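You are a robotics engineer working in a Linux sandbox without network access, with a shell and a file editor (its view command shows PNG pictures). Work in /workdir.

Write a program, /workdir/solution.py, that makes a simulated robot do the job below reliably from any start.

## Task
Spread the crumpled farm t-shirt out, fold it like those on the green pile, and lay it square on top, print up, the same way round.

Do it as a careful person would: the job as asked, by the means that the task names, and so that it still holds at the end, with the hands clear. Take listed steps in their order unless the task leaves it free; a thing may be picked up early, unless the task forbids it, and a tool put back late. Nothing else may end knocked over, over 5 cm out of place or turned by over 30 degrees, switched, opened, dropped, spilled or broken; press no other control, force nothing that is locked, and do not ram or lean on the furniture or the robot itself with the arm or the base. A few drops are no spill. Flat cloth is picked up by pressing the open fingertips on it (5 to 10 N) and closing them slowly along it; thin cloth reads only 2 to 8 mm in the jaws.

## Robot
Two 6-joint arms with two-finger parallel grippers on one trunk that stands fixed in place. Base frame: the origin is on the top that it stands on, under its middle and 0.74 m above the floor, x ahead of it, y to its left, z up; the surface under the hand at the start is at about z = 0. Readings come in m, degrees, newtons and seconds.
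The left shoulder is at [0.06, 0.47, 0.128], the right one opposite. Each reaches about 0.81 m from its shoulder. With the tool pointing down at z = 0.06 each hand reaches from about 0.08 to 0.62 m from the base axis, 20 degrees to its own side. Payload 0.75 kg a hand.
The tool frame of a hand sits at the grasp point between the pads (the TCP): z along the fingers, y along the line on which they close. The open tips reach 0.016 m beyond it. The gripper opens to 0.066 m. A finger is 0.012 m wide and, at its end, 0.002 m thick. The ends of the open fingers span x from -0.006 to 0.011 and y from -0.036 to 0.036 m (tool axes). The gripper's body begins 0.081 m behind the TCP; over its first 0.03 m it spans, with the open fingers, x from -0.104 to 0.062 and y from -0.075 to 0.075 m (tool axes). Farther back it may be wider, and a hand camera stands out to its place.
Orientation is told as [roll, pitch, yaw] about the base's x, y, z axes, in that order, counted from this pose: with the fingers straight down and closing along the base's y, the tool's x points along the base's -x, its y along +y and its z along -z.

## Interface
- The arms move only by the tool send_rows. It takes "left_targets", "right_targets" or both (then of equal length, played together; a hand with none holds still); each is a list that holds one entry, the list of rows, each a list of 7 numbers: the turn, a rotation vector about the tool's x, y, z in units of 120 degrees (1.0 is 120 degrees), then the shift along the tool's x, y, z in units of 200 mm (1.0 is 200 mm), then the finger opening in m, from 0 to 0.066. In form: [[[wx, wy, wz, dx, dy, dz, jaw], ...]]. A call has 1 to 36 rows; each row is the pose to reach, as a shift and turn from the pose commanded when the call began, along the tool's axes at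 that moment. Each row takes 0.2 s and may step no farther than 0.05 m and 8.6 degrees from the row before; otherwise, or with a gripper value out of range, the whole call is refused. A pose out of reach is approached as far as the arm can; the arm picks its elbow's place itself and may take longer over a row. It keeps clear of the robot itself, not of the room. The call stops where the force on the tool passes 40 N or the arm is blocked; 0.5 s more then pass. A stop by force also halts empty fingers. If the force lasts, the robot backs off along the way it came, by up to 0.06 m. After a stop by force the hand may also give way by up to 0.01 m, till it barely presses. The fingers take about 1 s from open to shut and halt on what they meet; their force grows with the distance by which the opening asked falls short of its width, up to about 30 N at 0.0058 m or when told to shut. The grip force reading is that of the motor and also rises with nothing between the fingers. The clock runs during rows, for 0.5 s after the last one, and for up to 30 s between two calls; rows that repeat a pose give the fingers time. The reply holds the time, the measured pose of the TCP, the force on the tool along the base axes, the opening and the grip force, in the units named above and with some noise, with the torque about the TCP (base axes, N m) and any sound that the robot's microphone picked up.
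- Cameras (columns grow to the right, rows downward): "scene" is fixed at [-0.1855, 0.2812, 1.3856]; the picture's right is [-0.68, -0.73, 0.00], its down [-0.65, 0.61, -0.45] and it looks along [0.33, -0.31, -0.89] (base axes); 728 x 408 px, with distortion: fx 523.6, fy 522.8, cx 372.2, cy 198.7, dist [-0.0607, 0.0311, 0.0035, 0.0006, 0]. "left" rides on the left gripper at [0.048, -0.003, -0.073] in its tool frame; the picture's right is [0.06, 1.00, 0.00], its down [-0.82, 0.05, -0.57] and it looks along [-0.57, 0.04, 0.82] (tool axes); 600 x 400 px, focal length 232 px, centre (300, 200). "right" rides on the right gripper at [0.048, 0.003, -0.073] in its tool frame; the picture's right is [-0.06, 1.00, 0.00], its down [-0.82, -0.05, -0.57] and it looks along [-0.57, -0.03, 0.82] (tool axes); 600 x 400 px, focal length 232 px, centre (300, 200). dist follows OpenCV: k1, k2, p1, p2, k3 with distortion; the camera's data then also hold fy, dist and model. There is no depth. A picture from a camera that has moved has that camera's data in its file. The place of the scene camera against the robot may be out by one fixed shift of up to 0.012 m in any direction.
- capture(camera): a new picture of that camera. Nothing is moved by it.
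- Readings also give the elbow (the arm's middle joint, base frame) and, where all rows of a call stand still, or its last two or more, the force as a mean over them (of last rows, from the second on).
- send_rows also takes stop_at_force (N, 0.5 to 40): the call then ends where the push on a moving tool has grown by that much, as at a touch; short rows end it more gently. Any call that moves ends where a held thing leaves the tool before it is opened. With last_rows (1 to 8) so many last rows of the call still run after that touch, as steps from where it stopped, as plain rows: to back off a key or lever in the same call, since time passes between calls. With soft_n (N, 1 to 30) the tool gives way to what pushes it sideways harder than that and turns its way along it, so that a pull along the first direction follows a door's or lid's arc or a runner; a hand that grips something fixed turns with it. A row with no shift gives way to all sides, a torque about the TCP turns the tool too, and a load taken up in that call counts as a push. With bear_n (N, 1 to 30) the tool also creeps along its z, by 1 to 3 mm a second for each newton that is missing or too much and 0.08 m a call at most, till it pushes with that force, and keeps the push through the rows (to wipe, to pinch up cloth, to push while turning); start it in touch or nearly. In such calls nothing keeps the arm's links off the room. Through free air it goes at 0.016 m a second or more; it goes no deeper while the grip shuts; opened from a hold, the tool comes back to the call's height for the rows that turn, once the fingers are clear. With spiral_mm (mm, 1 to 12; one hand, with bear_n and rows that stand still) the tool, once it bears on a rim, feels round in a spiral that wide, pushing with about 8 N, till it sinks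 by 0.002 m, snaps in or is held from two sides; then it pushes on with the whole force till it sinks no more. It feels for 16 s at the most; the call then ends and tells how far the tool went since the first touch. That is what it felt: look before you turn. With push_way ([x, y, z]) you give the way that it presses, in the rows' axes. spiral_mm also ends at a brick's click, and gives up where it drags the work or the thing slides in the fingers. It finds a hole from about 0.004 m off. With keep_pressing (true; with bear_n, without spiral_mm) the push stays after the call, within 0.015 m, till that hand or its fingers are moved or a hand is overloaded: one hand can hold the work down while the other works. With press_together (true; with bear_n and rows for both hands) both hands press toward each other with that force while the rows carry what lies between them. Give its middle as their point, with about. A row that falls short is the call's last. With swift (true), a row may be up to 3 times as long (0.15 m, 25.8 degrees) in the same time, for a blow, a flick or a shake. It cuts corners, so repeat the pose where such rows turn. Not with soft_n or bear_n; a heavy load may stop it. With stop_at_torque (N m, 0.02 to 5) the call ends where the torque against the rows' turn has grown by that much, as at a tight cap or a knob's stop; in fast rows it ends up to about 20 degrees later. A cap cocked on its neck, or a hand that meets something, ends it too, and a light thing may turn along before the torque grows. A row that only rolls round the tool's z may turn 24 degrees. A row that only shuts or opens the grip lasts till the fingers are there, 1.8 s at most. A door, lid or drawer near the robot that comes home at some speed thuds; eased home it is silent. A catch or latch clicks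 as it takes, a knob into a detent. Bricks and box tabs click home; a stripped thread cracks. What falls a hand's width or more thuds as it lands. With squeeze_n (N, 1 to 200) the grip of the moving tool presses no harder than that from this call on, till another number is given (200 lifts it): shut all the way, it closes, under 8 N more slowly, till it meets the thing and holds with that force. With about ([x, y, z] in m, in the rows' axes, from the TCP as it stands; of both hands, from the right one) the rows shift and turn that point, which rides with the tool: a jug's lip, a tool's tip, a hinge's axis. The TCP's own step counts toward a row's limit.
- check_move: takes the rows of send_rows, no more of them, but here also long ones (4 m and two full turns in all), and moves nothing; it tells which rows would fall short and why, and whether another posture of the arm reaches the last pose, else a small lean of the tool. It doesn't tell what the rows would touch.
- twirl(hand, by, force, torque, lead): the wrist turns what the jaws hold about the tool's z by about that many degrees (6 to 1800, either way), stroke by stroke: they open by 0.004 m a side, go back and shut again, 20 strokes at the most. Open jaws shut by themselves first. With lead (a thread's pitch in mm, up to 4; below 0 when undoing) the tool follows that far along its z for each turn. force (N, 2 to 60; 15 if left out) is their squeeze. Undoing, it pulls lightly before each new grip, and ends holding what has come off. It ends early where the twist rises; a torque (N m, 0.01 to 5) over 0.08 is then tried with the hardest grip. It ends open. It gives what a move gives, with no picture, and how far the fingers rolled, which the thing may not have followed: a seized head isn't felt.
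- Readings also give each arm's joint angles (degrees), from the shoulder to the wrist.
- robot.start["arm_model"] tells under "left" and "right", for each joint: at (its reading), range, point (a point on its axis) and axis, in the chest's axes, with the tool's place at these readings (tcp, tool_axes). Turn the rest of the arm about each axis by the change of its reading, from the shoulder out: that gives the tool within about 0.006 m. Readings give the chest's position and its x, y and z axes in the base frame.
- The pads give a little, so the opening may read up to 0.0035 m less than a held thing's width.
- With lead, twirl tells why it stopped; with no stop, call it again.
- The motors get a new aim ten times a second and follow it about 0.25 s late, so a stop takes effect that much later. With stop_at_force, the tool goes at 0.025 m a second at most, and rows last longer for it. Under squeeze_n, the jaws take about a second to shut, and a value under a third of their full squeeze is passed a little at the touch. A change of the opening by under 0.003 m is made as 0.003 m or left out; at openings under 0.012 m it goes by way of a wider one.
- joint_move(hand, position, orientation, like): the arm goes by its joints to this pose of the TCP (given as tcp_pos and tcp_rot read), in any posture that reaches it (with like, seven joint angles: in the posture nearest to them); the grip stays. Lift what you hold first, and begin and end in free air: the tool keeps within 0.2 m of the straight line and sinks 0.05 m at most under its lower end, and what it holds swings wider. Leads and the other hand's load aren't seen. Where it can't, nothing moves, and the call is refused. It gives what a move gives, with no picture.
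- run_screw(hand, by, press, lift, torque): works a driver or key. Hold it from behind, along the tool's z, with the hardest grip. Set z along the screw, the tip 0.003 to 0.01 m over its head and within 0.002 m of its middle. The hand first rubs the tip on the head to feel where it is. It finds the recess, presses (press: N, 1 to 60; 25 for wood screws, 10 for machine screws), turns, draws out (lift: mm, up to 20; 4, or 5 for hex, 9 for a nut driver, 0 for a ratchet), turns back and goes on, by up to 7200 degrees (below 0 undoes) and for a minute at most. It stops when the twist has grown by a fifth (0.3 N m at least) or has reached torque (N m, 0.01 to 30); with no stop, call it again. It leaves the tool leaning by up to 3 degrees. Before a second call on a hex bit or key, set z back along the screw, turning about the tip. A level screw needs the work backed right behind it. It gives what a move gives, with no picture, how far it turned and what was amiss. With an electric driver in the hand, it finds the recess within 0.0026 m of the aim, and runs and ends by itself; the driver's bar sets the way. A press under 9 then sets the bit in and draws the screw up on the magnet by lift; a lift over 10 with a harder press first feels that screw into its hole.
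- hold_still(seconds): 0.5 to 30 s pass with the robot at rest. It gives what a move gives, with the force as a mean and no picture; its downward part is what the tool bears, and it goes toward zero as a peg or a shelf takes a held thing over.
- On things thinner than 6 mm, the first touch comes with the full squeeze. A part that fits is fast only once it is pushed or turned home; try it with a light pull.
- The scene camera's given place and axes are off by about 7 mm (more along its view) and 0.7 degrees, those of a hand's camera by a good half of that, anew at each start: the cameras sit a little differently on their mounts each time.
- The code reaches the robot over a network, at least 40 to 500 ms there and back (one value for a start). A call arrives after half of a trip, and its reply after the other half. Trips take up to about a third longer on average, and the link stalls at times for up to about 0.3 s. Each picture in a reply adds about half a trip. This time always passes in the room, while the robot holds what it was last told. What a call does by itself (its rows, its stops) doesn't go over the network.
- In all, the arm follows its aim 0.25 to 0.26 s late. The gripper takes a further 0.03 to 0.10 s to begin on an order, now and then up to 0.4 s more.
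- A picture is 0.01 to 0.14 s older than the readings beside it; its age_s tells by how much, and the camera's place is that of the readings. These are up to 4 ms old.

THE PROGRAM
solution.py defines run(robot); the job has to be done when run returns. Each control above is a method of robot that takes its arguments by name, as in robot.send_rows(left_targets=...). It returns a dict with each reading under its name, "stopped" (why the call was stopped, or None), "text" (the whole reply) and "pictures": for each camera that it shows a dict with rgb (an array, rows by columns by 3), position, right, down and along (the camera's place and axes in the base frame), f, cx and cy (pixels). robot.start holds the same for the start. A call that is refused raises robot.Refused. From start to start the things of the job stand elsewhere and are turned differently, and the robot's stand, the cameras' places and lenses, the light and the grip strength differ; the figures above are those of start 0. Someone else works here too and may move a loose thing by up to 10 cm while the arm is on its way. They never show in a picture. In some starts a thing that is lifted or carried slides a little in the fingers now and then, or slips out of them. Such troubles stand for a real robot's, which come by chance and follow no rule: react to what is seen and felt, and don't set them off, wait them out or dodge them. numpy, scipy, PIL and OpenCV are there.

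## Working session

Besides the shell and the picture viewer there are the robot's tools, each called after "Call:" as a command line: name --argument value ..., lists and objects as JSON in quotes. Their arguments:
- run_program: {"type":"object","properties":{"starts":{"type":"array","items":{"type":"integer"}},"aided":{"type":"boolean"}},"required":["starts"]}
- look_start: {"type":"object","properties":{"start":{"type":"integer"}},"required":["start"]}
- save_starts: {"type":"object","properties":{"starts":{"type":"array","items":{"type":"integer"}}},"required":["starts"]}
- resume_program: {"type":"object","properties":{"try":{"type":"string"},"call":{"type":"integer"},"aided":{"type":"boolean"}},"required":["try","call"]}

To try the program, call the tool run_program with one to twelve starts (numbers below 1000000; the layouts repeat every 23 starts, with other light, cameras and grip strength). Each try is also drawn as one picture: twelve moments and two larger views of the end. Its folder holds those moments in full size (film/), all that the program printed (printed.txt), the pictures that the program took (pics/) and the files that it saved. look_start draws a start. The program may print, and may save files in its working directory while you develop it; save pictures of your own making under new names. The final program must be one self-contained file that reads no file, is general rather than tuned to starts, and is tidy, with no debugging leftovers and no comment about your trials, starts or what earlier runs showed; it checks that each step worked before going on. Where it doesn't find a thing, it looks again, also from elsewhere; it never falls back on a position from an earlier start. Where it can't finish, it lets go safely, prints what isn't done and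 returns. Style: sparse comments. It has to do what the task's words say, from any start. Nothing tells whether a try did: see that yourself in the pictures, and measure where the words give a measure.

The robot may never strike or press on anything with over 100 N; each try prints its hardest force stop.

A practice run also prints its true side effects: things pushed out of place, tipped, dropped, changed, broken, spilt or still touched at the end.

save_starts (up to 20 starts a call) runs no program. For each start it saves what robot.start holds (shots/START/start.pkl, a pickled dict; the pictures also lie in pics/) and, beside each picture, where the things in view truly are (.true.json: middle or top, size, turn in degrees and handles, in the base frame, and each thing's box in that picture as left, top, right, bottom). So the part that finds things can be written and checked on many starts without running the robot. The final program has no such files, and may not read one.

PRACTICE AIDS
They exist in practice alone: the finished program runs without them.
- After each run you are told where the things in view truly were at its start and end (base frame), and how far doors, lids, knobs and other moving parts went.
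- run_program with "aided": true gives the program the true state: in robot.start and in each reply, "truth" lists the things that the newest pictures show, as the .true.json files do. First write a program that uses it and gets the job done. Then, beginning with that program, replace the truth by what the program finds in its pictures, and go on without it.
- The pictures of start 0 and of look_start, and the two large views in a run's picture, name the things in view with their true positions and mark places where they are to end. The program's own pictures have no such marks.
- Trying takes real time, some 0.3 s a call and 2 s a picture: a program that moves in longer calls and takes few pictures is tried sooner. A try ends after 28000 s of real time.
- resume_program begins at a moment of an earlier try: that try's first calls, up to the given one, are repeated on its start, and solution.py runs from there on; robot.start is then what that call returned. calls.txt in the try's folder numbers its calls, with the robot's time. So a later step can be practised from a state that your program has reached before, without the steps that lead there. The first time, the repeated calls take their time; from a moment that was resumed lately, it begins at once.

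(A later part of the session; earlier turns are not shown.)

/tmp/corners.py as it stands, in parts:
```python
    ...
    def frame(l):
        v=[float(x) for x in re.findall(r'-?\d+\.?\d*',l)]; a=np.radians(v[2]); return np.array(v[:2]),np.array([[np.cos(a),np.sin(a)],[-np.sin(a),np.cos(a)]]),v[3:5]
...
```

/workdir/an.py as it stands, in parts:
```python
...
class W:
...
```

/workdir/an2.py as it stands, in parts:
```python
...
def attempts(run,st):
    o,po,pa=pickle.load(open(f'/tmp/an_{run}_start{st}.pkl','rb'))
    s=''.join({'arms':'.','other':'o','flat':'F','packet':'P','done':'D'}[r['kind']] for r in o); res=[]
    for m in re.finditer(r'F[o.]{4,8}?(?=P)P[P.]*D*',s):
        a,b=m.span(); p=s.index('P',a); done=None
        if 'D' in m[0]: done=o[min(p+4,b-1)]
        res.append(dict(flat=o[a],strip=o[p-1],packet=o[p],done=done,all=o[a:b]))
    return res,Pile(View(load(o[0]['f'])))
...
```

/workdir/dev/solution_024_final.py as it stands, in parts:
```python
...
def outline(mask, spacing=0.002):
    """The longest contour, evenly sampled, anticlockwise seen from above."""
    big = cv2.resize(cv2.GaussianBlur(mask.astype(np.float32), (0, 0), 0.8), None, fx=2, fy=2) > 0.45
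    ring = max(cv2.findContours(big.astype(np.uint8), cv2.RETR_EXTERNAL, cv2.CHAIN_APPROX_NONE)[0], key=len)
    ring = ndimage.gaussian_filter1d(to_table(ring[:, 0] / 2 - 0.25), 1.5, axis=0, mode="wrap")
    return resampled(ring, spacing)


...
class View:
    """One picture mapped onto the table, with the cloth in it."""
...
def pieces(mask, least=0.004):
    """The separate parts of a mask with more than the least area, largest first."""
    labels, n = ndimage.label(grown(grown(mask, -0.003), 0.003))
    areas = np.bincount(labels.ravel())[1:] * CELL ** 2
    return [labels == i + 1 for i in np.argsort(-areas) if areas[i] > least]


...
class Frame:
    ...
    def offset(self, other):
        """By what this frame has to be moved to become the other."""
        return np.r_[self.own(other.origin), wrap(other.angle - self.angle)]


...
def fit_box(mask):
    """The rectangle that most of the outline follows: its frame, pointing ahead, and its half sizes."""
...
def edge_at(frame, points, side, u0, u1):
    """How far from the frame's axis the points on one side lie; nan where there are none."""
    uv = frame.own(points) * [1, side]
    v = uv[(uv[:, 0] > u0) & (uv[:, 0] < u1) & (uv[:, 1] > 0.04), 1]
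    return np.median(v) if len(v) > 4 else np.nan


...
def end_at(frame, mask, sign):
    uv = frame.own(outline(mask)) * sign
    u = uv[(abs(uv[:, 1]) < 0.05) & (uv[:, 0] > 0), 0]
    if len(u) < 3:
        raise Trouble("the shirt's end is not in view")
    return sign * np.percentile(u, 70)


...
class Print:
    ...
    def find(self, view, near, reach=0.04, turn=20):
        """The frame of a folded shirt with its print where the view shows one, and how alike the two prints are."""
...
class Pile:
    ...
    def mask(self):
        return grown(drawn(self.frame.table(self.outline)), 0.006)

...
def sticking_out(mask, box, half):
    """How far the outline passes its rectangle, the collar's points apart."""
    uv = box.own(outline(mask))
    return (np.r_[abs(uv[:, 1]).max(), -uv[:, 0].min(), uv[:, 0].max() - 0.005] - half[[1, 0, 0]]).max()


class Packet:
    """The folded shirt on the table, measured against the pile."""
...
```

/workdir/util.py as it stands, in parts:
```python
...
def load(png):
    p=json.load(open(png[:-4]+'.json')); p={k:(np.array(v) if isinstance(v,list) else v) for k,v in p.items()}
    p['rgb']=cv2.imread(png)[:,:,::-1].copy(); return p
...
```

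```bash
cd /workdir; cat dev/c_hands.py; cat dev/d_shape.py
```

```text
class Grip:
    """A pinch: its pose on the map, how wide the fingers start, and how the hand creeps and leans as they shut."""

    def __init__(self, hand, spot, room, opening, inward, creep=0.0, scoop=0.0):
        self.hand, self.pose, self.room, self.opening = hand, spot, room, opening
        self.inward, self.creep, self.scoop = inward, creep, scoop
        self.xy = spot[:2] + creep * inward


class Worker:
    """Looks and pinches. Places are those of the scene camera's map; `shift` takes them to a hand's readings."""

    PARK = {"left": pose((0.27, 0.55), 0.2, 20, 0, 0), "right": pose((0.31, -0.45), 0.2, 5, 0, 0)}
    LOOKOUT = {"left": pose((0.3, 0.25), 0.35, 0, 0, 0), "right": pose((0.33, -0.25), 0.33, 0, 0, 0)}

    def __init__(self, robot):
        self.view = View(robot.start["pictures"]["scene"])
        self.wall = find_wall(self.view.pic)
        self.arms = Arms(robot, self.wall)
        self.shift = {h: np.zeros(2) for h in HANDS}
        self.shift_known = set()
        self.pile = None

    def look(self, z=0.004, camera="scene"):
        self.view = View(self.arms.picture(camera), z)
        return self.view

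    def search(self, find):
        """What `find` makes of the view. Where it fails, each hand in turn moves and lends its own camera."""
        try:
            return find(self.view)
        except Trouble as trouble:
            missing, z = trouble, self.view.z
        for hand in HANDS:
            self.arms.go({hand: self.LOOKOUT[hand]}, anyway=True)
            views = [self.look(z), self.look(z, hand)]
            self.park([hand])
            for view in [self.look(z)] + views:
                with suppress(Trouble):
                    self.view = view
                    return find(view)
        raise missing

    def shirt(self, z=0.004):
        """The silhouette of the shirt on the table."""
        def beside_pile(view):
            found = pieces(view.cloth & ~self.pile.mask())
            if not found:
                raise Trouble("the shirt is not in view")
            return found[0]
        self.pile.track(self.look(z).pic)
        return self.search(beside_pile)

    def clear_of_foot(self, mask):
        return mask & (length(GRID + self.shift["left"] - SHOULDER["left"][:2]) > 0.166)

    def free_edges(self, z):
        """Points of the shirt's outline that border on bare table."""
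        view, pile = self.look(z), self.pile.mask()
        ring = np.vstack([outline(piece) for piece in pieces(view.cloth & ~pile, 0.0006)])
        c, r = np.round(to_cell(ring)).astype(int).T
        return ring[~grown(view.dark | ~view.seen | pile, 0.008)[r, c]]

    def at(self, hand, xy, z, toward=None, **more):
        """A pose over a place on the map; `toward` is the way the fingertips lean (degrees along x and y)."""
        xy = np.asarray(xy[:2]) + self.shift[hand]
        if toward is not None:
            more.update(lean=outward(hand, xy) @ toward, side=left_of(outward(hand, xy)) @ toward)
        return pose(xy, z, **more)

    def both(self, places, z, **more):
        return {h: self.at(h, places[h], z, **{name: v[h] if isinstance(v, dict) else v for name, v in more.items()})
                for h in HANDS}

    def _roomiest(self, hand, xy, yaws, slack, dip=(0, 0)):
        """A pose at one of the yaws, give or take `slack`, and its room. Its fingertips are level but for `dip`."""
        spot = self.at(hand, xy, 0.018, jaw=0)
        out = outward(hand, spot)
        turn, lean, yaw = (a.ravel() for a in np.meshgrid(np.linspace(-slack, slack, 2 * int(slack // 8) + 1),
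                                                          np.arange(-52, 53, 4), yaws))
        roll = wrap(yaw + turn - heading(out))
        poses = np.tile(spot, (len(turn), 1))
        poses[:, YAW] = heading(out) + roll
        toward = lean[:, None] * direction(poses[:, YAW]) + dip
        poses[:, LEAN], poses[:, SIDE] = toward @ out, toward @ left_of(out)
        other = self.arms.aim[OTHER[hand]]
        room = np.min([clearance(hand, poses + pose((0, 0), dz, 0, 0, 0, 0), self.arms.wall[hand], other)
                       for dz in (0, 0.045)], axis=0)
        best = np.argmax(4000 * room.clip(None, 0.018) - 0.4 * abs(lean) - 15 * abs(turn) / (slack + 1)
                         - 0.05 * abs(roll) - 99 * (abs(roll) > 140))
        poses[best, :2] = xy
        return poses[best], room[best]

    def tip_grip(self, hand, tip, inset=0.013, opening=0.045, slack=45):
        """A pinch across a corner of the cloth."""
        place, inward = tip
        for turn in (slack, 90):
            spot, room = self._roomiest(hand, place + inset * inward, heading(inward) + np.array([0, 180]), turn)
            if room > 0.002:
                break
        return Grip(hand, spot, room, opening, inward)

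    def edge_grip(self, hand, edge, inward, yaw, bite=0.017, opening=0.036, slack=8, dip=0, scoop=0):
        """A pinch in which one finger holds the cloth down while the other scoops its edge up."""
        spot, room = self._roomiest(hand, edge + (bite - opening / 2) * inward, [yaw], slack, dip * inward)
        return Grip(hand, spot, room, opening, inward, opening / 2, scoop)

    def sight(self, hand, xy):
        """Matches the hand camera's silhouette round xy to the scene camera's, and so renews the hand's shift."""
        close = View(self.arms.picture(hand), self.view.z)
        guess = xy + self.shift[hand]
        n, reach = 50, 13 if hand in self.shift_known else 22
        weight = (close.seen & ~grown(close.dark, 0.004)) * np.exp(-(length(GRID - guess) / 0.06) ** 2)
        c, r = np.round(to_cell(guess)).astype(int)
        patch = np.pad(((close.cloth * 2.0 - 1) * weight).astype(np.float32), n)[r:r + 2 * n + 1, c:c + 2 * n + 1]
        c, r = np.round(to_cell(xy)).astype(int)
        scene = ((self.view.cloth * 2.0 - 1) * ~self.view.dark).astype(np.float32)
        m = n + reach
        match = cv2.matchTemplate(np.pad(scene, m)[r:r + 2 * m + 1, c:c + 2 * m + 1], patch, cv2.TM_CCORR)
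        match /= max(np.abs(patch).sum(), 1.0)
        steps = np.arange(-reach, reach + 1)
        cost = 0.03 * (steps[:, None] ** 2 + steps ** 2) / reach ** 2
        j, i = np.unravel_index((match - cost).argmax(), match.shape)
        log("   sight", hand, np.round(self.shift[hand], 3), CELL * np.array([steps[j], steps[i]]), match[j, i].round(2), patch.clip(0).sum().round())  # DBG
        if match[j, i] > 0.75 and patch.clip(0).sum() > 25:
            self.shift[hand] = self.shift[hand] + CELL * np.array([steps[j], steps[i]])
            self.shift_known.add(hand)
            for h in HANDS:
                if h not in self.shift_known:
                    self.shift[h] = self.shift[hand].copy()
                self.arms.wall[h] = self.wall + self.shift[h][0]

    def pinch(self, grip, height=0.0, least=0.0):
        """Takes cloth that lies `height` thick and tells where; with under `least` in the jaws it bites once more."""
        arms, h, spot = self.arms, grip.hand, grip.pose
        log("   grip", h, grip.pose.round(3).tolist(), grip.room.round(3))  # DBG
        if grip.room < -0.004:
            raise Trouble("the cloth is out of reach")

        def over(z, by=0.0):
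            return {h: self.at(h, spot[:2] + by, z + height, yaw=spot[YAW], lean=spot[LEAN], side=spot[SIDE],
                               jaw=grip.opening)}
        fingers = orientation(h, over(0)[h])[:2, 2]
        arms.go(over(0.095, -0.06 * fingers), over(0.06))
        for deeper in (0, 0.006):
            self.sight(h, spot[:2])
            by = deeper * grip.inward - 0.016 * fingers + arms.lag(h)[:2].clip(-0.01, 0.01)
            sag = np.clip(arms.lag(h)[2] - 0.008, 0, 0.012)
            arms.go(over(0.05 + sag, by), over(0.022 + sag, by), exact=True)
            self._shut(grip, 6 if height else 4)
            if arms.holds(h) and (deeper or arms.width(h) > least):
                return grip.xy + deeper * grip.inward
            log("   MISSED", arms.width(h))  # DBG
            if arms.holds(h):
                self.let_go([h], grip.opening, {h: -grip.creep * grip.inward})
            arms.go({h: pose(z=0.05 + height)}, {**over(0.06), "rows": 4}, exact=True)
        raise Trouble("the fingers did not catch the cloth")

    def _shut(self, grip, pressing_rows):
        arms, h = self.arms, grip.hand
        now, out = arms.aim[h], outward(h, arms.aim[h])
        shut = [{h: pose(jaw=0)}]
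        if grip.creep:
            lean, side = now[LEAN:JAW] + grip.scoop * np.array([out, left_of(out)]) @ grip.inward
            shut = [{h: pose(now[:2] + grip.creep * grip.inward, now[2] - 0.0002 * grip.scoop, lean=lean, side=side,
                             jaw=0), "rows": 4}, {h: pose(), "rows": 5}]
        press = 4 if length(now[:2] - SHOULDER[h][:2]) < 0.25 else 6
        try:
            arms.go({h: pose(), "rows": pressing_rows}, *shut, exact=True, bear_n=press, squeeze_n=28,
                    push_way=(orientation(h, now).T @ -UP).tolist())
        except Trouble:
            log("   PINCHSTOP", arms.width(h))  # DBG
            arms.go({h: pose(z=arms.aim[h][2] + 0.004, jaw=0), "rows": 5}, exact=True, squeeze_n=27)
        # A slack grip tightens when it is given a new limit.
        for squeeze in (15, 28):
            if arms.holds(h) and arms.now[h + "_grasp_force"] < 18:
                arms.go({h: pose(), "rows": 2}, exact=True, squeeze_n=squeeze)

    def check(self, hands=HANDS):
        if not all(self.arms.holds(h) for h in hands):
            raise Trouble("the cloth is not in the fingers")

    def let_go(self, hands=HANDS, opening=0.04, sweep=None, rise=None):
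        """Opens and draws back. With `sweep` ({hand: shift}) the hands move that way, and `rise`, as they open."""
        arms = self.arms
        legs = [{h: pose(jaw=opening) for h in hands}]
        spots = {h: arms.aim[h][:3] for h in hands}
        if sweep:
            spots = {h: spots[h] + [*sweep[h], (rise or {}).get(h, 0.002)] for h in hands}
            legs = [{**{h: pose((arms.aim[h][:2] + spots[h][:2]) / 2, spots[h][2], jaw=opening) for h in hands},
                     "rows": 3}, {**{h: pose(spots[h]) for h in hands}, "rows": 3}]
        away = {h: spots[h] - (0.01 if sweep else 0.03) * arms.fingers(h) + 0.03 * UP for h in hands}
        arms.go(*legs, exact=True)
        arms.go({h: pose(away[h], away[h][2]) for h in hands}, anyway=True)

    def drawn_back(self, hand, z):
        p = self.arms.aim[hand]
        return pose((min(p[0], self.arms.wall[hand] - 0.22), p[1]), max(p[2], z), side=0)

    def park(self, hands=HANDS):
        self.arms.go({h: self.drawn_back(h, 0.11) for h in hands}, {h: self.PARK[h] for h in hands}, anyway=True)

    def give_up(self):
        """Puts down whatever is held and gets both hands clear, from wherever they are."""
        arms = self.arms
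        with suppress(Trouble):
            high = [h for h in HANDS if arms.holds(h) and arms.aim[h][2] > 0.16]
            if high:
                arms.go({h: pose((0.3, 0.15 + 0.15 * SIDE_OF[h]), 0.08, lean=10, side=0) for h in high})
        with suppress(Trouble):
            arms.go({h: pose(z=max(arms.aim[h][2], 0.02) + 0.012, jaw=0.04) for h in HANDS}, exact=True)
        with suppress(Trouble):
            cramped = {h: length(arms.aim[h][:2] - SHOULDER[h][:2]) < 0.25 for h in HANDS}
            arms.go({h: pose(p[:2] + 0.03 * cramped[h] * outward(h, p), max(p[2], 0.09) + 0.02)
                     for h, p in arms.aim.items()}, anyway=True)
        for hands in (["left"], ["right"], HANDS):
            with suppress(Trouble):
                self.park(hands)

    def attempt(self, step, *arguments):
        """Runs a step whose outcome the next look will judge."""
        try:
            step(self, *arguments)
        except Trouble:
            log("trouble", sys.exc_info()[1])  # DBG
            self.give_up()

    def lay(self, starts, ends, depth, **turning):
        """Legs that lay cloth, hanging `depth` below the hands, down and draw it out.

        `turning` gives parts of the pose as {hand: (shares of the way, values)}."""
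        return [{h: self.at(h, starts[h] + t * (ends[h] - starts[h]), 0.028 + (depth - 0.028) * (1 - t) ** 0.65,
                            **{name: np.interp(t, *v[h]) for name, v in turning.items()})
                 for h in starts} for t in (0, 0.25, 0.5, 0.7, 0.87, 0.97, 1)]


# Half a t-shirt, from the middle of the hem round to the neck: along its axis, across it.
HALF_SHIRT = np.array([[0, 0], [0, 0.156], [0.258, 0.156], [0.26, 0.2], [0.335, 0.245], [0.43, 0.048], [0.422, 0]])
SHIRT = np.vstack([HALF_SHIRT, HALF_SHIRT[-2:0:-1] * [1, -1]])
CORNERS = SHIRT[[1, -1, 4, -4]]
HEM, SLEEVES = [0, 1], [2, 3]


def drawn(*polygons):
    mask = np.zeros(MAP_SHAPE, np.uint8)
    for polygon in polygons:
        cv2.fillPoly(mask, [np.round(to_cell(polygon) * 16).astype(np.int32)], 1, shift=4)
    return mask > 0


def overlap(a, b):
    return (a & b).sum() / max((a | b).sum(), 1)


class Frame:
    """Coordinates along and across a direction on the table."""

    def __init__(self, origin, angle):
        self.origin, self.angle = np.asarray(origin, float), angle
        self.along = direction(angle)
        self.across = left_of(self.along)

    def table(self, uv):
        return self.origin + np.asarray(uv) @ [self.along, self.across]

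    def own(self, xy):
        return (np.asarray(xy) - self.origin) @ np.transpose([self.along, self.across])

    def moved(self, u=0.0, v=0.0, turn=0.0):
        return Frame(self.table([u, v]), self.angle + turn)

    def offset(self, other):
        """By what this frame has to be moved to become the other."""
        return np.r_[self.own(other.origin), wrap(other.angle - self.angle)]


def fit_flat(mask):
    """The frame of the flat t-shirt, collar toward the robot, that fits the silhouette best, and how well it does."""
    ring, model = outline(mask, 0.004), resampled(SHIRT, 0.002)
    tree, middle = cKDTree(model), GRID[mask].mean(0)
    starts = [Frame(middle - 0.225 * direction(a), a) for a in range(160, 201, 10)]
    first = max(starts, key=lambda f: overlap(drawn(f.table(SHIRT)), mask))
    found = optimize.least_squares(lambda q: tree.query(Frame(q[:2], q[2]).own(ring))[0], [*first.origin, first.angle],
                                   x_scale=[0.01, 0.01, 2], loss="cauchy", f_scale=0.004).x
    frame = Frame(found[:2], found[2])
    return frame, overlap(drawn(frame.table(SHIRT)), mask)


def fit_box(mask):
    """The rectangle that most of the outline follows: its frame, pointing ahead, and its half sizes."""
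    ring = outline(mask, 0.004)
    middle, _, angle = cv2.minAreaRect(ring.astype(np.float32))
    first = Frame(middle, wrap(angle, 90))
    found = optimize.least_squares(lambda q: (abs(Frame(q[:2], q[2]).own(ring)) - q[3:]).max(1),
                                   [*middle, first.angle, *abs(first.own(ring)).max(0)],
                                   x_scale=[0.01, 0.01, 2, 0.01, 0.01], loss="cauchy", f_scale=0.004).x
    return Frame(found[:2], found[2]), found[3:]


def outermost(frame, mask, side, u0, u1, slant=0.0):
    """The point of the outline, between two places along the frame, that lies farthest to one side."""
    uv = frame.own(outline(mask))
    uv = uv[(uv[:, 0] > u0) & (uv[:, 0] < u1)]
    if not len(uv):
        raise Trouble("the shirt is not where it was left")
    return uv[(side * uv[:, 1] + slant * uv[:, 0]).argmax()]


def edge_at(frame, points, side, u0, u1):
    """How far from the frame's axis the points on one side lie; nan where there are none."""
    uv = frame.own(points) * [1, side]
    v = uv[(uv[:, 0] > u0) & (uv[:, 0] < u1) & (uv[:, 1] > 0.04), 1]
    return np.median(v) if len(v) > 4 else np.nan


def side_edges(frame, mask, u):
    edges = {h: edge_at(frame, outline(mask), side, u - 0.008, u + 0.008) for h, side in SIDE_OF.items()}
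    if np.isnan(list(edges.values())).any():
        raise Trouble("the shirt's edges are not in view")
    return {h: frame.table([u, side * edges[h]]) for h, side in SIDE_OF.items()}


def end_at(frame, mask, sign):
    uv = frame.own(outline(mask)) * sign
    u = uv[(abs(uv[:, 1]) < 0.05) & (uv[:, 0] > 0), 0]
    if len(u) < 3:
        raise Trouble("the shirt's end is not in view")
    return sign * np.percentile(u, 70)


def follow(frame, before, points, side):
    """The frame, moved along with the half of the outline that is not being folded."""
    def placed(q):
        return Frame(q[:2] - 0.25 * direction(q[2]), q[2])
    kept = frame.own(before)
    tree = cKDTree(kept[side * kept[:, 1] < 0.06])
    q = [*frame.table([0.25, 0]), frame.angle]
    for scale in (0.015, 0.004):
        uv = placed(q).own(points)
        use = side * uv[:, 1] < 0.045
        weight = np.interp(uv[use, 0], [0.1, 0.3], [0.5, 1])
        q = optimize.least_squares(lambda q: weight * tree.query(placed(q).own(points[use]))[0], q,
                                   x_scale=[0.01, 0.01, 2], loss="cauchy", f_scale=scale).x
    return placed(q)


def folded_along(angle, offset):
    """The t-shirt's two parts and its corners once it is folded on a line, as places along and off that line."""
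    line = Frame([0.225, 0] + offset * direction(angle + 90), angle)
    edge = line.own(resampled(SHIRT, 0.008))
    parts = [np.stack([edge[:, 0], (side * edge[:, 1]).clip(0)], -1)[side * edge[:, 1] > -0.008] for side in (1, -1)]
    corners = line.own(CORNERS)
    return parts, np.stack([corners[:, 0], abs(corners[:, 1])], -1), corners[:, 1] < 0


def coarse(polygons, middle):
    image = np.zeros((62, 80), np.uint8)
    for polygon in polygons:
        if len(polygon) > 2:
            cv2.fillPoly(image, [np.round((polygon - [middle - 0.4, -0.04]) * 1600).astype(np.int32)], 1, shift=4)
    return image


def centred(polygons):
    """A coarse picture of the polygons, with their middle at the picture's, and where that middle was."""
    guess = np.vstack(polygons)[:, 0].mean()
    middle = guess + 0.01 * (np.nonzero(coarse(polygons, guess))[1].mean() - 40)
    return coarse(polygons, middle).ravel().astype(np.float32), middle


class FoldedShapes:
    """Silhouettes of the t-shirt with one straight fold, to tell which corner lies where."""

    def __init__(self):
        self.folds = [folded_along(a, d) for a in range(0, 360, 5) for d in np.arange(0, 0.25, 0.012)]
        images, self.middles = zip(*(centred(parts) for parts, _, _ in self.folds))
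        self.images = np.array(images)

    def fit(self, mask):
        """Overlap of the best shape, the places of CORNERS in it, and which of them lie clear of the other part."""
        ring, best = outline(mask, 0.004), (0.0,)
        hull = cv2.approxPolyDP(cv2.convexHull(ring.astype(np.float32)), 0.012, True)[:, 0]
        for a, b in zip(hull, np.roll(hull, -1, 0)):
            if length(b - a) < 0.2:
                continue
            for turn in (-4, 0, 4):
                line = Frame((a + b) / 2, heading(b - a) + turn)
                for inset in (0.005, -0.005):
                    image, middle = centred([line.own(ring) - [0, inset]])
                    shared = self.images @ image
                    scores = shared / (self.images.sum(1) + image.sum() - shared)
                    i = scores.argmax()
                    if scores[i] > best[0]:
                        best = scores[i], i, Frame(line.table([middle - self.middles[i], inset]), line.angle)
        if len(best) == 1:
            return 0.0, None, None
        score, i, line = best
        parts, corners, in_second = self.folds[i]
        clear = [c[1] < 0.04 or len(parts[1 - k]) < 3
                 or cv2.pointPolygonTest(parts[1 - k].astype(np.float32), tuple(map(float, c)), True) < -0.02
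                 for c, k in zip(corners, in_second.astype(int))]
        return score, line.table(corners), np.array(clear)
```

```bash
cd /workdir; ls; ls runs 2>/dev/null | tail; cat an.py an2.py an3.py; cat dev/d_print.py
```

```text
an.py
an2.py
an3.py
build.sh
dev
mont.py
pics
res.py
runs
setvar.py
sheet.py
shots
solution.py
start0
truth.py
util.py
v
024_start1002
024_start1003
024_start1004
024_start1005
024_start1006
024_start1007
024_start1008
024_start1009
024_start1010
024_start1011
# an.py RUN : offline reconstruction of attempts from pics/ -> /tmp/an_RUN_start.pkl
import sys,glob,pickle,os,numpy as np
src=''.join(open('/workdir/dev/'+f).read() for f in ('a_arms.py','b_view.py','d_shape.py','d_print.py','c_hands.py','f_job.py'))
exec(src); log=lambda *a:None; mark=lambda *a:None; boxline=lambda *a:None
from util import load
class W:
    def __init__(s,pic,pile): s.pic=pic; s.pile=pile
    def look(s,z=0.004): s.view=View(s.pic,z); return s.view
    def shirt(s,z=0.004): return pieces(s.look(z).cloth&~s.pile.mask())[0]
def one(d):
    T={int(l.split()[0]):float(l.split()[1]) for l in open(d+'/calls.txt') if l.split()[0].isdigit()}
    fs=sorted(glob.glob(d+'/pics/*_scene.png'),key=lambda p:int(os.path.basename(p).split('_')[0]))[1:]
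    pile=Pile(View(load(fs[0]))); out=[]
    for f in fs:
        n=int(os.path.basename(f).split('_')[0]); pic=load(f); v=View(pic); ps=pieces(v.cloth&~pile.mask(),0.012)
        arms=(v.dark&v.seen&(abs(GRID[...,0]-0.33)<0.15)&(abs(GRID[...,1]-0.03)<0.3)).sum()>1500
        r=dict(n=n,t=T.get(n),f=f,kind='arms' if arms else 'other')
        if not arms and not ps: r['kind']='done'
        elif not arms:
            m=ps[0]; box,half=fit_box(m); fr,fit=fit_flat(m); r.update(box=(box.origin,box.angle),half=half,fit=fit,fr=(fr.origin,fr.angle))
            if fit>0.77: r['kind']='flat'
            elif abs(half-pile.half).max()<0.035 and (v.orange&m).sum()>30 and m.sum()*CELL**2>0.85*4*half.prod(): r['kind']='packet'
        out.append(r)
    pickle.dump((out,pile.frame.origin,pile.frame.angle),open('/tmp/an_%s.pkl'%os.path.basename(d),'wb'))
if __name__=='__main__':
    from multiprocessing import Pool
    Pool(2).map(one,sorted(glob.glob(f'/workdir/runs/{sys.argv[1]}_start*')),1)
import sys,re
from an import *
np.set_printoptions(suppress=True,linewidth=200,precision=3)
def attempts(run,st):
    o,po,pa=pickle.load(open(f'/tmp/an_{run}_start{st}.pkl','rb'))
    s=''.join({'arms':'.','other':'o','flat':'F','packet':'P','done':'D'}[r['kind']] for r in o); res=[]
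    for m in re.finditer(r'F[o.]{4,8}?(?=P)P[P.]*D*',s):
        a,b=m.span(); p=s.index('P',a); done=None
        if 'D' in m[0]: done=o[min(p+4,b-1)]
        res.append(dict(flat=o[a],strip=o[p-1],packet=o[p],done=done,all=o[a:b]))
    return res,Pile(View(load(o[0]['f'])))
def tile(view,frame,half,lines=(),text=''):
    im=sampled(view.rgb,frame,half); im=cv2.resize((im[...,::-1]*190).clip(0,255).astype(np.uint8),None,fx=2,fy=2,interpolation=cv2.INTER_CUBIC)
    for l,c in zip(lines,((0,0,255),(255,0,0))):
        uv=frame.own(l); cv2.polylines(im,[np.round((np.array(half)-uv)[:,::-1]*1000+1).astype(np.int32)],False,c,1)
    cv2.putText(im,text,(2,13),0,0.45,(0,0,160),1); return im
def bl(f,half): return f.table(np.array([[1,1],[1,-1],[-1,-1],[-1,1],[1,1]])*half)
def column(a,pile,name):
    v=View(load(a['strip']['f']),0.007); m=pieces(v.cloth&~pile.mask())[0]; b,h=fit_box(m)
    ims=[tile(v,Frame(b.origin,0),(0.24,0.124),[bl(b,h)],name+' %.0f'%(2e3*h[1]))]
    w=W(load(a['packet']['f']),pile); info=name+' S %.0f x %.0f'%tuple(2e3*h)
    try:
        p=Packet(w,0); pr,lk=pile.print.find(View(w.pic,0.035),p.frame)
        ims.append(tile(w.view,Frame(p.frame.origin,0),(0.14,0.124),[bl(p.frame,p.half)],'%.0f x %.0f'%tuple(2e3*p.half)))
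        info+=' P %.0f x %.0f'%tuple(2e3*p.half)+' out %.0f pr %s %.2f'%(1e3*sticking_out(p.mask,p.frame,p.half),(p.frame.offset(pr)*[1e3,1e3,1]).round(),lk)
    except Trouble: ims.append(np.zeros((282,250,3),np.uint8))
    if a['done']:
        v=View(load(a['done']['f']),0.058); m=np.any(pieces(v.cloth),axis=0); b,h=fit_box(m); pr,lk=pile.print.find(View(v.pic,0.07),pile.frame,0.04,16)
        uv=pile.frame.own(GRID[m]); e=np.r_[uv.max(0),-uv.min(0)]-np.tile(pile.half,2)
        ims.append(tile(v,Frame(pile.frame.origin,0),(0.14,0.124),[bl(pile.frame,np.array([0.1145,0.0945]))],'%.0f x %.0f %.2f'%(*(2e3*h),lk)))
        info+=' | D %.0f x %.0f'%tuple(2e3*h)+' out %.0f pr %s %.2f edges %s'%(1e3*sticking_out(m,b,h),(pile.frame.offset(pr)*[1e3,1e3,1]).round(),lk,(1e3*e).round())
    else: ims.append(np.zeros((282,250,3),np.uint8))
    print(info); return np.vstack(ims)
if __name__=='__main__':
    run,out=sys.argv[1:3]; cols=[]
    for st in sys.argv[3:]:
        st,*which=st.split(':'); A,pile=attempts(run,st)
        for i,a in enumerate(A):
            if not which or i==len(A)-1: cols.append(column(a,pile,f'{st}/{i+1}'))
    im=np.hstack(cols); f=min(1,1750/im.shape[1]); cv2.imwrite(out,cv2.resize(im,None,fx=f,fy=f,interpolation=cv2.INTER_AREA))
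from an2 import *
rows=[]
for spec in sys.argv[3:]:
    st,i=spec.split('/'); A,pile=attempts(sys.argv[1],st); a=A[int(i)-1]
    seq=[r for r in a['all'] if r['kind'] in('flat','other')][:5]; fr=Frame(*a['flat']['fr']); c=Frame(fr.table([0.22,0]),0)
    col=[tile(View(load(r['f']),0.007),c,(0.25,0.25 if k==0 else 0.18),[fr.table([[0,-.077],[.43,-.077],[.43,.077],[0,.077],[0,-.077]])],spec) for k,r in enumerate(seq)]
    rows.append(np.hstack(col))
im=np.vstack(rows); cv2.imwrite(sys.argv[2],cv2.resize(im,None,fx=0.72,fy=0.72,interpolation=cv2.INTER_AREA))


def sampled(image, frame, half):
    """The part of a map round a frame's origin, turned so that the frame's axis points up."""
    u, v = (CELL * np.arange(n, -n - 1, -1) for n in np.round(np.asarray(half) / CELL).astype(int))
    cells = to_cell(frame.table(np.stack(np.meshgrid(u, v, indexing="ij"), -1))).astype(np.float32)
    return cv2.remap(image.astype(np.float32), cells[..., 0], cells[..., 1], cv2.INTER_LINEAR)


def ink(view):
    """How much redder and bluer than the cloth each place on it is, and where no arm hides it."""
    clear = ~grown(grown(grown(view.dark, 0.008), -0.012), 0.008)
    on_cloth = grown(grown(view.green, 0.016), -0.02)
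    colour = cv2.GaussianBlur(view.rgb[..., ::2].astype(np.float32), (0, 0), 1.0)
    return (colour - np.median(colour[view.green], axis=0) - 0.05).clip(0) * (on_cloth & clear)[..., None], clear


class Print:
    """The print on a folded shirt, to find the same print elsewhere."""

    HALF = np.array([0.056, 0.066])

    def __init__(self, view, frame):
        logo = view.orange & (length(GRID - frame.origin) < 0.1)
        if logo.sum() < 30:
            raise Trouble("the print does not show")
        self.place = frame.own(GRID[logo].mean(0)) - [0.026, 0]
        self.image = sampled(ink(view)[0], frame.moved(*self.place), self.HALF)

    def find(self, view, near, reach=0.04, turn=20):
        """The frame of a folded shirt with its print where the view shows one, and how alike the two prints are."""
        def summed(image, weights):
            return cv2.matchTemplate(image, weights, cv2.TM_CCORR)
        (image, clear), best = ink(view), (-1, near)
        strength = (self.image ** 2).sum(-1)
        for angle in range(-turn, turn + 1):
            frame = near.moved(*self.place, angle)
            part = sampled(image, frame, self.HALF + reach)
            shown = summed(sampled(clear, frame, self.HALF + reach), strength).clip(1e-6)
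            seen = summed((part ** 2).sum(-1), np.ones_like(strength)).clip(0) + 0.02 * strength.sum()
            match = summed(part, self.image) / np.sqrt(shown * seen) * (shown / strength.sum()) ** 0.15
            cell = np.unravel_index(match.argmax(), match.shape)
            if match[cell] > best[0]:
                best = match[cell], frame.moved(*(CELL * (np.array(match.shape) // 2 - cell) - self.place))
        return best[1], best[0]


class Pile:
    """The stack of folded shirts. Its frame points to their collars."""

    TOP = 0.042

    def __init__(self, view):
        for piece in pieces(view.cloth, 0.028):
            top = View(view.pic, 0.02).cloth & View(view.pic, 0.031).cloth & grown(piece, 0.006)
            self.frame, self.half = fit_box(top)
            if (view.orange & piece).sum() > 30 and abs(top.sum() * CELL ** 2 / (4 * self.half.prod()) - 1) < 0.05:
                self.outline = self.frame.own(outline(piece))
                self.print = Print(View(view.pic, self.TOP), self.frame)
                return
        raise Trouble("the pile is not in view")

    def mask(self):
        return grown(drawn(self.frame.table(self.outline)), 0.006)

    def track(self, pic):
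        """Follows the pile if it has been moved, and tells whether its own print lies bare."""
        view = View(pic, self.TOP)
        if self.print.find(view, self.frame, 0.002, 1)[1] > 0.972:
            return True
        frame, alike = self.print.find(view, self.frame, 0.11)
        log("   pile?", self.frame.offset(frame).round(3), round(alike, 3))  # DBG
        if alike > 0.965:
            self.frame = frame
        return alike > 0.965
```

```bash
cd /workdir; ls /tmp/an_024* | head -20; OMP_NUM_THREADS=1 timeout 500 python an2.py 024 /tmp/all.jpg 1000 1001 1002 1003 1004 1005 1006 1007 1008 1009 1010 1011; cat dev/dbg.py dev/var.py build.sh
```

```text
/tmp/an_024_start1000.pkl
/tmp/an_024_start1001.pkl
/tmp/an_024_start1002.pkl
/tmp/an_024_start1003.pkl
/tmp/an_024_start1004.pkl
/tmp/an_024_start1005.pkl
/tmp/an_024_start1006.pkl
/tmp/an_024_start1007.pkl
/tmp/an_024_start1008.pkl
/tmp/an_024_start1009.pkl
/tmp/an_024_start1010.pkl
/tmp/an_024_start1011.pkl
1000/1 S 414 x 173 P 230 x 205 out 5 pr [ 6. -6. -3.] 0.94
1000/2 S 416 x 175 P 233 x 227 out 5 pr [10. 11. -1.] 0.94
1000/3 S 413 x 154 P 235 x 167 out 14 pr [ 14. -23.  -1.] 0.91
1000/4 S 415 x 157 P 227 x 179 out 10 pr [ 11. -25.  -9.] 0.95
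1000/5 S 390 x 139 P 208 x 179 out 13 pr [  7. -14.  -7.] 0.95 | D 218 x 190 out 6 pr [ 8. -7. -4.] 0.90 edges [ 8. 23.  2. -2.]
1001/1 S 407 x 174 P 217 x 181 out 7 pr [ 4. -4. -3.] 0.89 | D 217 x 187 out 11 pr [ 4.  5. -1.] 0.89 edges [11. 16.  3.  9.]
1002/1 S 431 x 152 P 215 x 183 out 6 pr [ -4.  -4. -12.] 0.92 | D 221 x 181 out 5 pr [-2.  0. -8.] 0.90 edges [6. 7. 5. 2.]
1003/1 S 404 x 150 P 207 x 167 out 5 pr [ -3. -11.  -5.] 0.95 | D 213 x 181 out 6 pr [ -4. -12.   0.] 0.92 edges [ 7. 16.  7.  3.]
1004/1 S 414 x 165 P 235 x 186 out 8 pr [ 8. -3. -6.] 0.95 | D 232 x 202 out 8 pr [10. -1. -5.] 0.87 edges [18. 14. 10. 25.]
1004/2 S 405 x 171 P 222 x 186 out 6 pr [6. 1. 1.] 0.92 | D 219 x 177 out 17 pr [ 4. -2. -5.] 0.77 edges [ 6. 20.  5. 12.]
1004/3 S 410 x 147 P 216 x 193 out 11 pr [ 10. -18.  -6.] 0.87
1004/4 S 405 x 168 P 227 x 182 out 11 pr [ 4. -8. -3.] 0.88 | D 221 x 186 out 10 pr [ 6. -3. -3.] 0.86 edges [12. 18.  6. 11.]
1004/5 S 404 x 159 P 217 x 173 out 25 pr [10. -7. -5.] 0.93
1004/6 S 395 x 171 P 229 x 198 out 5 pr [ 3.  7. -7.] 0.96 | D 228 x 198 out 16 pr [ 3.  7. -7.] 0.94 edges [12. 14. 13. 25.]
1004/7 S 417 x 159 P 226 x 181 out 7 pr [ 13. -14.  -4.] 0.94 | D 233 x 187 out 9 pr [ 15. -13.  -7.] 0.75 edges [19. 12. 12. 10.]
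1005/1 S 418 x 155 P 226 x 183 out 6 pr [ 0.  1. -9.] 0.95 | D 229 x 191 out 9 pr [-5.  5. -8.] 0.89 edges [ 3. 12. 18. 14.]
1006/1 S 416 x 169 P 227 x 198 out 7 pr [12. -8. -4.] 0.95
1006/2 S 413 x 164 P 210 x 180 out 4 pr [ 2. -9. -1.] 0.96 | D 219 x 195 out 14 pr [ 2. -8. -2.] 0.94 edges [ 6.  6.  4. 27.]
1006/3 S 415 x 162 P 228 x 179 out 6 pr [  8. -17.  -1.] 0.91 | D 231 x 182 out 16 pr [  8. -14.   0.] 0.91 edges [18. 19. 10.  2.]
1006/4 S 410 x 162 P 216 x 173 out 9 pr [  2. -23.  -6.] 0.92 | D 219 x 194 out 11 pr [  0. -27.  -4.] 0.93 edges [ 5. 16.  6. 15.]
1006/5 S 410 x 161 P 215 x 170 out 12 pr [10. -8. -2.] 0.91 | D 220 x 184 out 6 pr [10. -9. -1.] 0.94 edges [10.  6.  4.  6.]
1007/1 S 418 x 157 P 219 x 170 out 4 pr [ 5. -8. -5.] 0.95 | D 224 x 181 out 4 pr [ 4. -3. -4.] 0.90 edges [ 7.  8. 10. -1.]
1008/1 S 414 x 173 P 232 x 188 out 9 pr [  9.  -9. -17.] 0.93
1008/2 S 411 x 162 P 216 x 185 out 5 pr [  3. -16.  -3.] 0.92 | D 218 x 198 out 8 pr [  3. -24.  -3.] 0.89 edges [ 9.  8.  1. 17.]
1008/3 S 418 x 166 P 219 x 202 out 9 pr [-2.  9. -2.] 0.90 | D 215 x 209 out 9 pr [-6. 22. -4.] 0.89 edges [ 3. 22. 13. 19.]
1008/4 S 414 x 153 P 196 x 171 out 4 pr [ -5. -10. -12.] 0.91
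1008/5 S 415 x 159 P 220 x 180 out 3 pr [ 5. 13. -4.] 0.96 | D 217 x 190 out 11 pr [ 1. 29. -1.] 0.91 edges [11. 20.  3.  1.]
1009/1 S 412 x 160 P 228 x 176 out 7 pr [12.  3.  1.] 0.92 | D 232 x 193 out 8 pr [14.  4.  4.] 0.92 edges [23.  9. 11. 13.]
1010/1 S 413 x 173 P 218 x 196 out 8 pr [ 2.  9. -1.] 0.90 | D 224 x 206 out 12 pr [2. 9. 4.] 0.93 edges [12. 28. 10. 14.]
1010/2 S 416 x 176 P 224 x 206 out 10 pr [  2. -15. -11.] 0.80
1010/3 S 403 x 169 P 223 x 194 out 8 pr [  6. -15. -11.] 0.90 | D 225 x 207 out 14 pr [  3. -21.  -8.] 0.90 edges [11. 20. 11. 23.]
1011/1 S 420 x 157 P 214 x 165 out 9 pr [4. 2. 3.] 0.86
1011/2 S 416 x 156 P 217 x 171 out 7 pr [ 4. -4. -3.] 0.93 | D 218 x 185 out 4 pr [-2. -2. -3.] 0.89 edges [ 3.  8.  5. -1.]
np.set_printoptions(suppress=True)

import json, time, pickle, sys, traceback
_T0 = time.time()
_LOG = open("log.txt", "w")
_N = [0]
def log(*a):
    print(*a, file=_LOG, flush=True)

def _shirt(r):
    for t in r.get("truth", []) or []:
        if t["name"] == "green farm t-shirt":
            return t

class Spy:
    def __init__(self, robot):
        self.r = robot; self.start = robot.start; self.Refused = robot.Refused; self.n = 0; self.truth = _shirt(robot.start); self.recs = []
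    def __getattr__(self, name):
        f = getattr(self.r, name)
        def call(**kw):
            r = f(**kw); self.n += 1
            if name == "capture":
                t = _shirt(r); self.truth = t or self.truth
                log(f"#{self.n} pic {kw['camera']} t={r.get('clock')}", (t["own_corners"], t["neck"], t["lies_open"], t["top_z"]) if t else "")
                self.recs.append(dict(n=self.n, cam=kw["camera"], truth=r.get("truth"), pos=[float(v) for v in r["pictures"][kw["camera"]]["position"]]))
                json.dump(self.recs, open("recs.json", "w"))
            elif name != "check_move":
                s = f"#{self.n} {name} t={r['clock']} wall={time.time()-_T0:.0f} stop={r['stopped']} {[k for k in kw if 'targets' not in k]}"
                for h in HANDS:
                    if h + "_targets" in kw or kw.get("hand") == h:
                        s += f" | {h[0]} p={r[h+'_tcp_pos']} r={r[h+'_tcp_rot']} F={r[h+'_force']} w={r[h+'_grip_width']} g={r[h+'_grasp_force']}"
                odd = [l for l in r["text"].split("\n") if not l.startswith(("left", "right", "clock", "chest"))]
                log(s, odd or "")
            return r
        return call

def snap(view, name, pts=(), lines=(), box=(0.0, 0.66, -0.36, 0.58)):
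    im = (view.rgb[..., ::-1] * 170).clip(0, 255).astype(np.uint8)
    im = cv2.resize(im, None, fx=2, fy=2, interpolation=cv2.INTER_CUBIC)
    cols = [(0, 0, 255), (255, 0, 0), (0, 255, 255), (255, 0, 255)]
    for i, l in enumerate(lines):
        cv2.polylines(im, [np.round(to_cell(l) * 2 + 0.5).astype(np.int32)], False, cols[i % 4], 1)
    for i, p in enumerate(pts):
        cv2.circle(im, tuple(np.round(to_cell(np.array(p)[:2]) * 2 + 0.5).astype(int).tolist()), 5, cols[i % 4], 2)
    (c0, r0), (c1, r1) = (to_cell([box[1], box[3]]) * 2).astype(int), (to_cell([box[0], box[2]]) * 2).astype(int)
    _N[0] += 1
    cv2.imwrite(f"s{_N[0]:03d}_{name}.jpg", im[r0:r1, c0:c1])

def mark(W, name, extra=(), lines=()):
    snap(W.view, name, [], list(lines) + [np.array([t[0], t[0] + 0.04 * t[1]]) for t in extra])

def boxline(f, half):
    return f.table(np.array([[1, 1], [1, -1], [-1, -1], [-1, 1], [1, 1]]) * half)

def guide(frame):
    H = STRIP_HALF
    return [frame.table([[0, -H], [0.43, -H], [0.43, H], [0, H], [0, -H]])]

def profile(name, frame, points, side):
    log("   PROFILE", name, side, frame.origin.round(3), round(frame.angle, 1), ' '.join('%4.0f' % (1000 * edge_at(frame, points, side, u - 0.015, u + 0.015)) for u in (0.03, 0.1, 0.17, 0.22, 0.27, 0.32, 0.37)))

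_STARTS = [[0.2822, 0.3097, 0.3283], [0.347, 0.4629, 0.3358], [0.2951, 0.376, 0.2913], [0.3104, 0.3255, 0.264], [0.2935, 0.4506, 0.3489], [0.2668, 0.3591, 0.3474], [0.2644, 0.358, 0.3381], [0.3045, 0.4594, 0.2755], [0.2803, 0.3115, 0.3076], [0.3307, 0.4246, 0.3141], [0.3704, 0.4619, 0.2981], [0.2932, 0.4269, 0.3147]]
def variant(robot):
    return int(length(np.array(_STARTS) - robot.start["left_tcp_pos"]).argmin())


V = dict(abort=9999, force=False)
def setup(robot):
    global ATTEMPTS
    ATTEMPTS = 1
    V.update(abort=300, force=True)
    log("variant", 0, {})
#!/bin/bash
# ./build.sh -> dev build; ./build.sh final -> tidy build
cd /workdir; P="dev/a_arms.py dev/b_view.py dev/d_shape.py dev/d_print.py dev/c_hands.py dev/f_job.py"
if [ "$1" = final ]; then cat $P | grep -v '# DBG' > solution.py; else cat $P dev/dbg.py dev/var.py > solution.py; fi
```

```bash
cd /workdir; cat > /tmp/prof.py <<'E'
import sys; sys.path.insert(0,'/workdir')
from an2 import *
rows=[]
for st in range(1000,1012):
    A,pile=attempts('024',st)
    for i,a in enumerate(A):
        v=View(load(a['strip']['f']),0.007); m=pieces(v.cloth&~pile.mask())[0]; b,h=fit_box(m); ring=outline(m)
        us=np.array([0.03,0.08,0.13,0.18,0.23,0.28,0.33,0.37]); hem=end_at(b,m,1)
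        L=np.array([edge_at(b,ring,1,hem-u-0.02,hem-u+0.02) for u in us]); R=np.array([edge_at(b,ring,-1,hem-u-0.02,hem-u+0.02) for u in us])
        w=W(load(a['packet']['f']),pile)
        try:
            p=Packet(w,0); pr,lk=pile.print.find(View(w.pic,0.035),p.frame); P=[2e3*p.half[1],1e3*p.frame.offset(pr)[1],1e3*sticking_out(p.mask,p.frame,p.half)]
        except Trouble: P=[np.nan]*3
        print(st,i+1,'%.0f'%(2e3*h[1]),'W',(1e3*(L+R)).round(),'L',(1e3*(L-h[1])).round(),'R',(1e3*(R-h[1])).round(),np.round(P))
        rows.append(np.r_[2e3*h[1],1e3*(L+R),P])
rows=np.array(rows); print(np.nanmean(rows,0).round(1)); print(np.nanstd(rows,0).round(1))
ok=~np.isnan(rows).any(1); print(np.corrcoef(rows[ok].T)[-3].round(2))
E
OMP_NUM_THREADS=1 python /tmp/prof.py
```

```text
1000 1 173 W [141. 161. 178. 185. 180. 173. 169. 160.] L [-23.  -7.   1.   2.   1.  -0.   0.  -1.] R [ -9.  -4.   4.  10.   6.   1.  -4. -12.] [205.  -6.   5.]
1000 2 175 W [142. 158. 165. 173. 181. 183. 178. 170.] L [-7. -1. -1.  0.  3.  5.  1. -4.] R [-26. -15.  -9.  -2.   3.   4.   2.  -1.] [227.  11.   5.]
1000 3 154 W [156. 141. 157. 158. 154. 151. 147. 144.] L [ 2.  2.  1. -1. -3. -2. -0.  2.] R [ -0. -15.   2.   5.   3.  -1.  -7. -12.] [167. -23.  14.]
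1000 4 157 W [159. 165. 159. 157. 156. 155. 156. 155.] L [-3.  7.  5.  1. -2. -3. -1.  0.] R [ 5.  1. -3. -0.  0.  1.  0. -2.] [179. -25.  10.]
1000 5 139 W [144. 148. 133. 135. 138. 141. 143. 128.] L [ 9.  5. -5. -5. -4.  0.  6. -2.] R [-4.  4. -2.  1.  3.  2. -2. -9.] [179. -14.  13.]
1001 1 174 W [143. 160. 177. 178. 176. 173. 172. 158.] L [-3. -0.  3.  2.  1. -1.  0. -5.] R [-28. -13.   1.   2.   2.   0.  -2. -11.] [181.  -4.   7.]
1002 1 152 W [141. 148. 153. 154. 153. 156. 153. 148.] L [-12.  -5.   1.   6.   8.   5.  -2.  -6.] R [ 1.  1.  0. -3. -6. -0.  3.  2.] [183.  -4.   6.]
1003 1 150 W [126. 142. 145. 147. 153. 153. 154. 156.] L [-2.  0. -2. -3.  0.  0.  1.  6.] R [-22.  -8.  -3.   0.   2.   3.   3.  -0.] [167. -11.   5.]
1004 1 165 W [126. 147. 166. 170. 170. 167. 164. 160.] L [-11.  -1.   3.   2.  -0.  -0.   1.  -1.] R [-28. -18.  -2.   3.   5.   2.  -2.  -4.] [186.  -3.   8.]
1004 2 171 W [123. 154. 173. 176. 176. 172. 167. 152.] L [-12.  -7.   2.   3.   3.   1.  -2.  -9.] R [-35.  -9.   0.   3.   3.   0.  -1. -10.] [186.   1.   6.]
1004 3 147 W [132. 132. 148. 152. 150. 147. 142. 143.] L [-3.  1.  3.  1. -1. -1. -3.  3.] R [-12. -15.  -1.   4.   4.   1.  -1.  -6.] [193. -18.  11.]
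1004 4 168 W [129. 151. 164. 172. 172. 169. 167. 161.] L [-8.  1.  1.  1. -0. -0.  0. -1.] R [-31. -18.  -5.   2.   4.   2.  -2.  -7.] [182.  -8.  11.]
1004 5 159 W [112. 139. 159. 162. 160. 159. 155. 142.] L [-12.  -2.   2.   2.  -0.  -1.  -0.   0.] R [-34. -17.  -2.   2.   2.   1.  -3. -17.] [173.  -7.  25.]
1004 6 171 W [137. 163. 171. 175. 173. 171. 171. 166.] L [-6.  1.  1.  1. -1. -1.  1.  0.] R [-28. -10.  -1.   3.   3.   1.  -1.  -5.] [198.   7.   5.]
1004 7 159 W [151. 168. 168. 161. 161. 158. 153. 149.] L [-10.   8.   9.   1.   0.   0.  -1.  -2.] R [ 1.  1.  0.  1.  2. -1. -4. -8.] [181. -14.   7.]
1005 1 155 W [129. 146. 155. 157. 159. 159. 155. 151.] L [-8. -3.  0.  1.  2.  1. -0. -3.] R [-19.  -7.  -1.   1.   2.   3.   0.  -1.] [183.   1.   6.]
1006 1 169 W [155. 171. 171. 171. 169. 169. 167. 163.] L [-13.  -1.   3.   3.   2.  -0.  -2.  -6.] R [-0.  3. -1. -1. -1.  0.  0. -0.] [198.  -8.   7.]
1006 2 164 W [121. 153. 163. 166. 167. 167. 165. 162.] L [-25.  -5.   0.   2.   0.  -0.   1.   1.] R [-17.  -6.  -0.   0.   3.   4.   0.  -3.] [180.  -9.   4.]
1006 3 162 W [138. 152. 164. 166. 165. 162. 163. 159.] L [-8. -2.  4.  0. -1. -1.  1.  1.] R [-15.  -8.  -1.   4.   4.   1.  -0.  -3.] [179. -17.   6.]
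1006 4 162 W [107. 136. 157. 164. 165. 165. 164. 161.] L [-18.  -5.  -1.   2.   3.   1.   1.  -0.] R [-37. -21.  -3.   0.   1.   2.   2.  -1.] [173. -23.   9.]
1006 5 161 W [119. 141. 158. 166. 166. 164. 161. 155.] L [-15.  -4.  -0.   2.   2.   1.  -0.  -1.] R [-27. -17.  -3.   2.   3.   2.  -0.  -5.] [170.  -8.  12.]
1007 1 157 W [124. 142. 153. 159. 161. 161. 160. 157.] L [-17.  -9.  -4.   1.   2.   2.   2.  -1.] R [-16.  -5.  -1.   1.   2.   2.   1.   1.] [170.  -8.   4.]
1008 1 173 W [160. 178. 182. 177. 169. 159. 151. 140.] L [ -0.   4.   4.   1.  -4. -14. -19. -26.] R [-12.   1.   4.   3.  -0.   0.  -3.  -7.] [188.  -9.   9.]
1008 2 162 W [138. 161. 169. 169. 164. 161. 151. 143.] L [-9.  1.  3.  3.  0.  0. -2. -1.] R [-15.  -2.   4.   4.   1.  -2.  -9. -19.] [185. -16.   5.]
1008 3 166 W [168. 174. 174. 165. 161. 163. 161. 153.] L [ 2.  2.  2. -1. -4. -1.  0. -5.] R [-1.  7.  6.  1. -0. -1. -5. -7.] [202.   9.   9.]
1008 4 153 W [148. 157. 154. 153. 153. 154. 153. 148.] L [-4.  1.  2.  2. -0.  0.  0. -3.] R [-1.  3. -1. -2.  1.  1.  0. -1.] [171. -10.   4.]
1008 5 159 W [143. 153. 160. 163. 163. 159. 159. 155.] L [-1. -4. -0.  4.  4.  0.  0. -4.] R [-15.  -1.   2.   1.   0.   0.   0.  -0.] [180.  13.   3.]
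1009 1 160 W [152. 161. 157. 161. 163. 163. 161. 153.] L [-3.  2. -4.  0. -0.  2.  2. -2.] R [-6. -1.  1.  1.  3.  1. -1. -5.] [176.   3.   7.]
1010 1 173 W [163. 179. 175. 178. 174. 170. 163. 151.] L [-0.  3. -2.  3.  1. -1. -2. -7.] R [ -9.   3.   4.   2.   0.  -2.  -8. -15.] [196.   9.   8.]
1010 2 176 W [169. 186. 180. 178. 176. 169. 163. 154.] L [  1.   4.   3.   2.  -0.  -5.  -6. -11.] R [ -7.   7.   2.   1.   1.  -2.  -7. -11.] [206. -15.  10.]
1010 3 169 W [165. 177. 173. 170. 163. 167. 167. 163.] L [ 5.  3.  0. -0. -5. -1.  1. -5.] R [-9.  5.  3.  1. -1. -1. -3. -1.] [194. -15.   8.]
1011 1 157 W [141. 153. 157. 159. 159. 157. 161. 159.] L [-8. -6. -1.  2.  3.  1.  1.  1.] R [-8.  2.  1. -0. -2. -1.  2.  1.] [165.   2.   9.]
1011 2 156 W [125. 136. 152. 157. 160. 160. 163. 154.] L [-9. -5. -2.  1.  3.  2.  3. -3.] R [-22. -14.  -3.   0.   1.   2.   4.   1.] [171.  -4.   7.]
[162.  140.2 155.6 162.7 164.7 164.  162.4 159.9 153.7 184.1  -6.8   8. ]
[ 8.7 16.1 13.6 10.8 10.2  9.2  8.3  8.   8.4 13.4  9.7  4. ]
[ 0.61  0.41  0.57  0.56  0.56  0.57  0.6   0.45  0.32  1.    0.35 -0.19]
```

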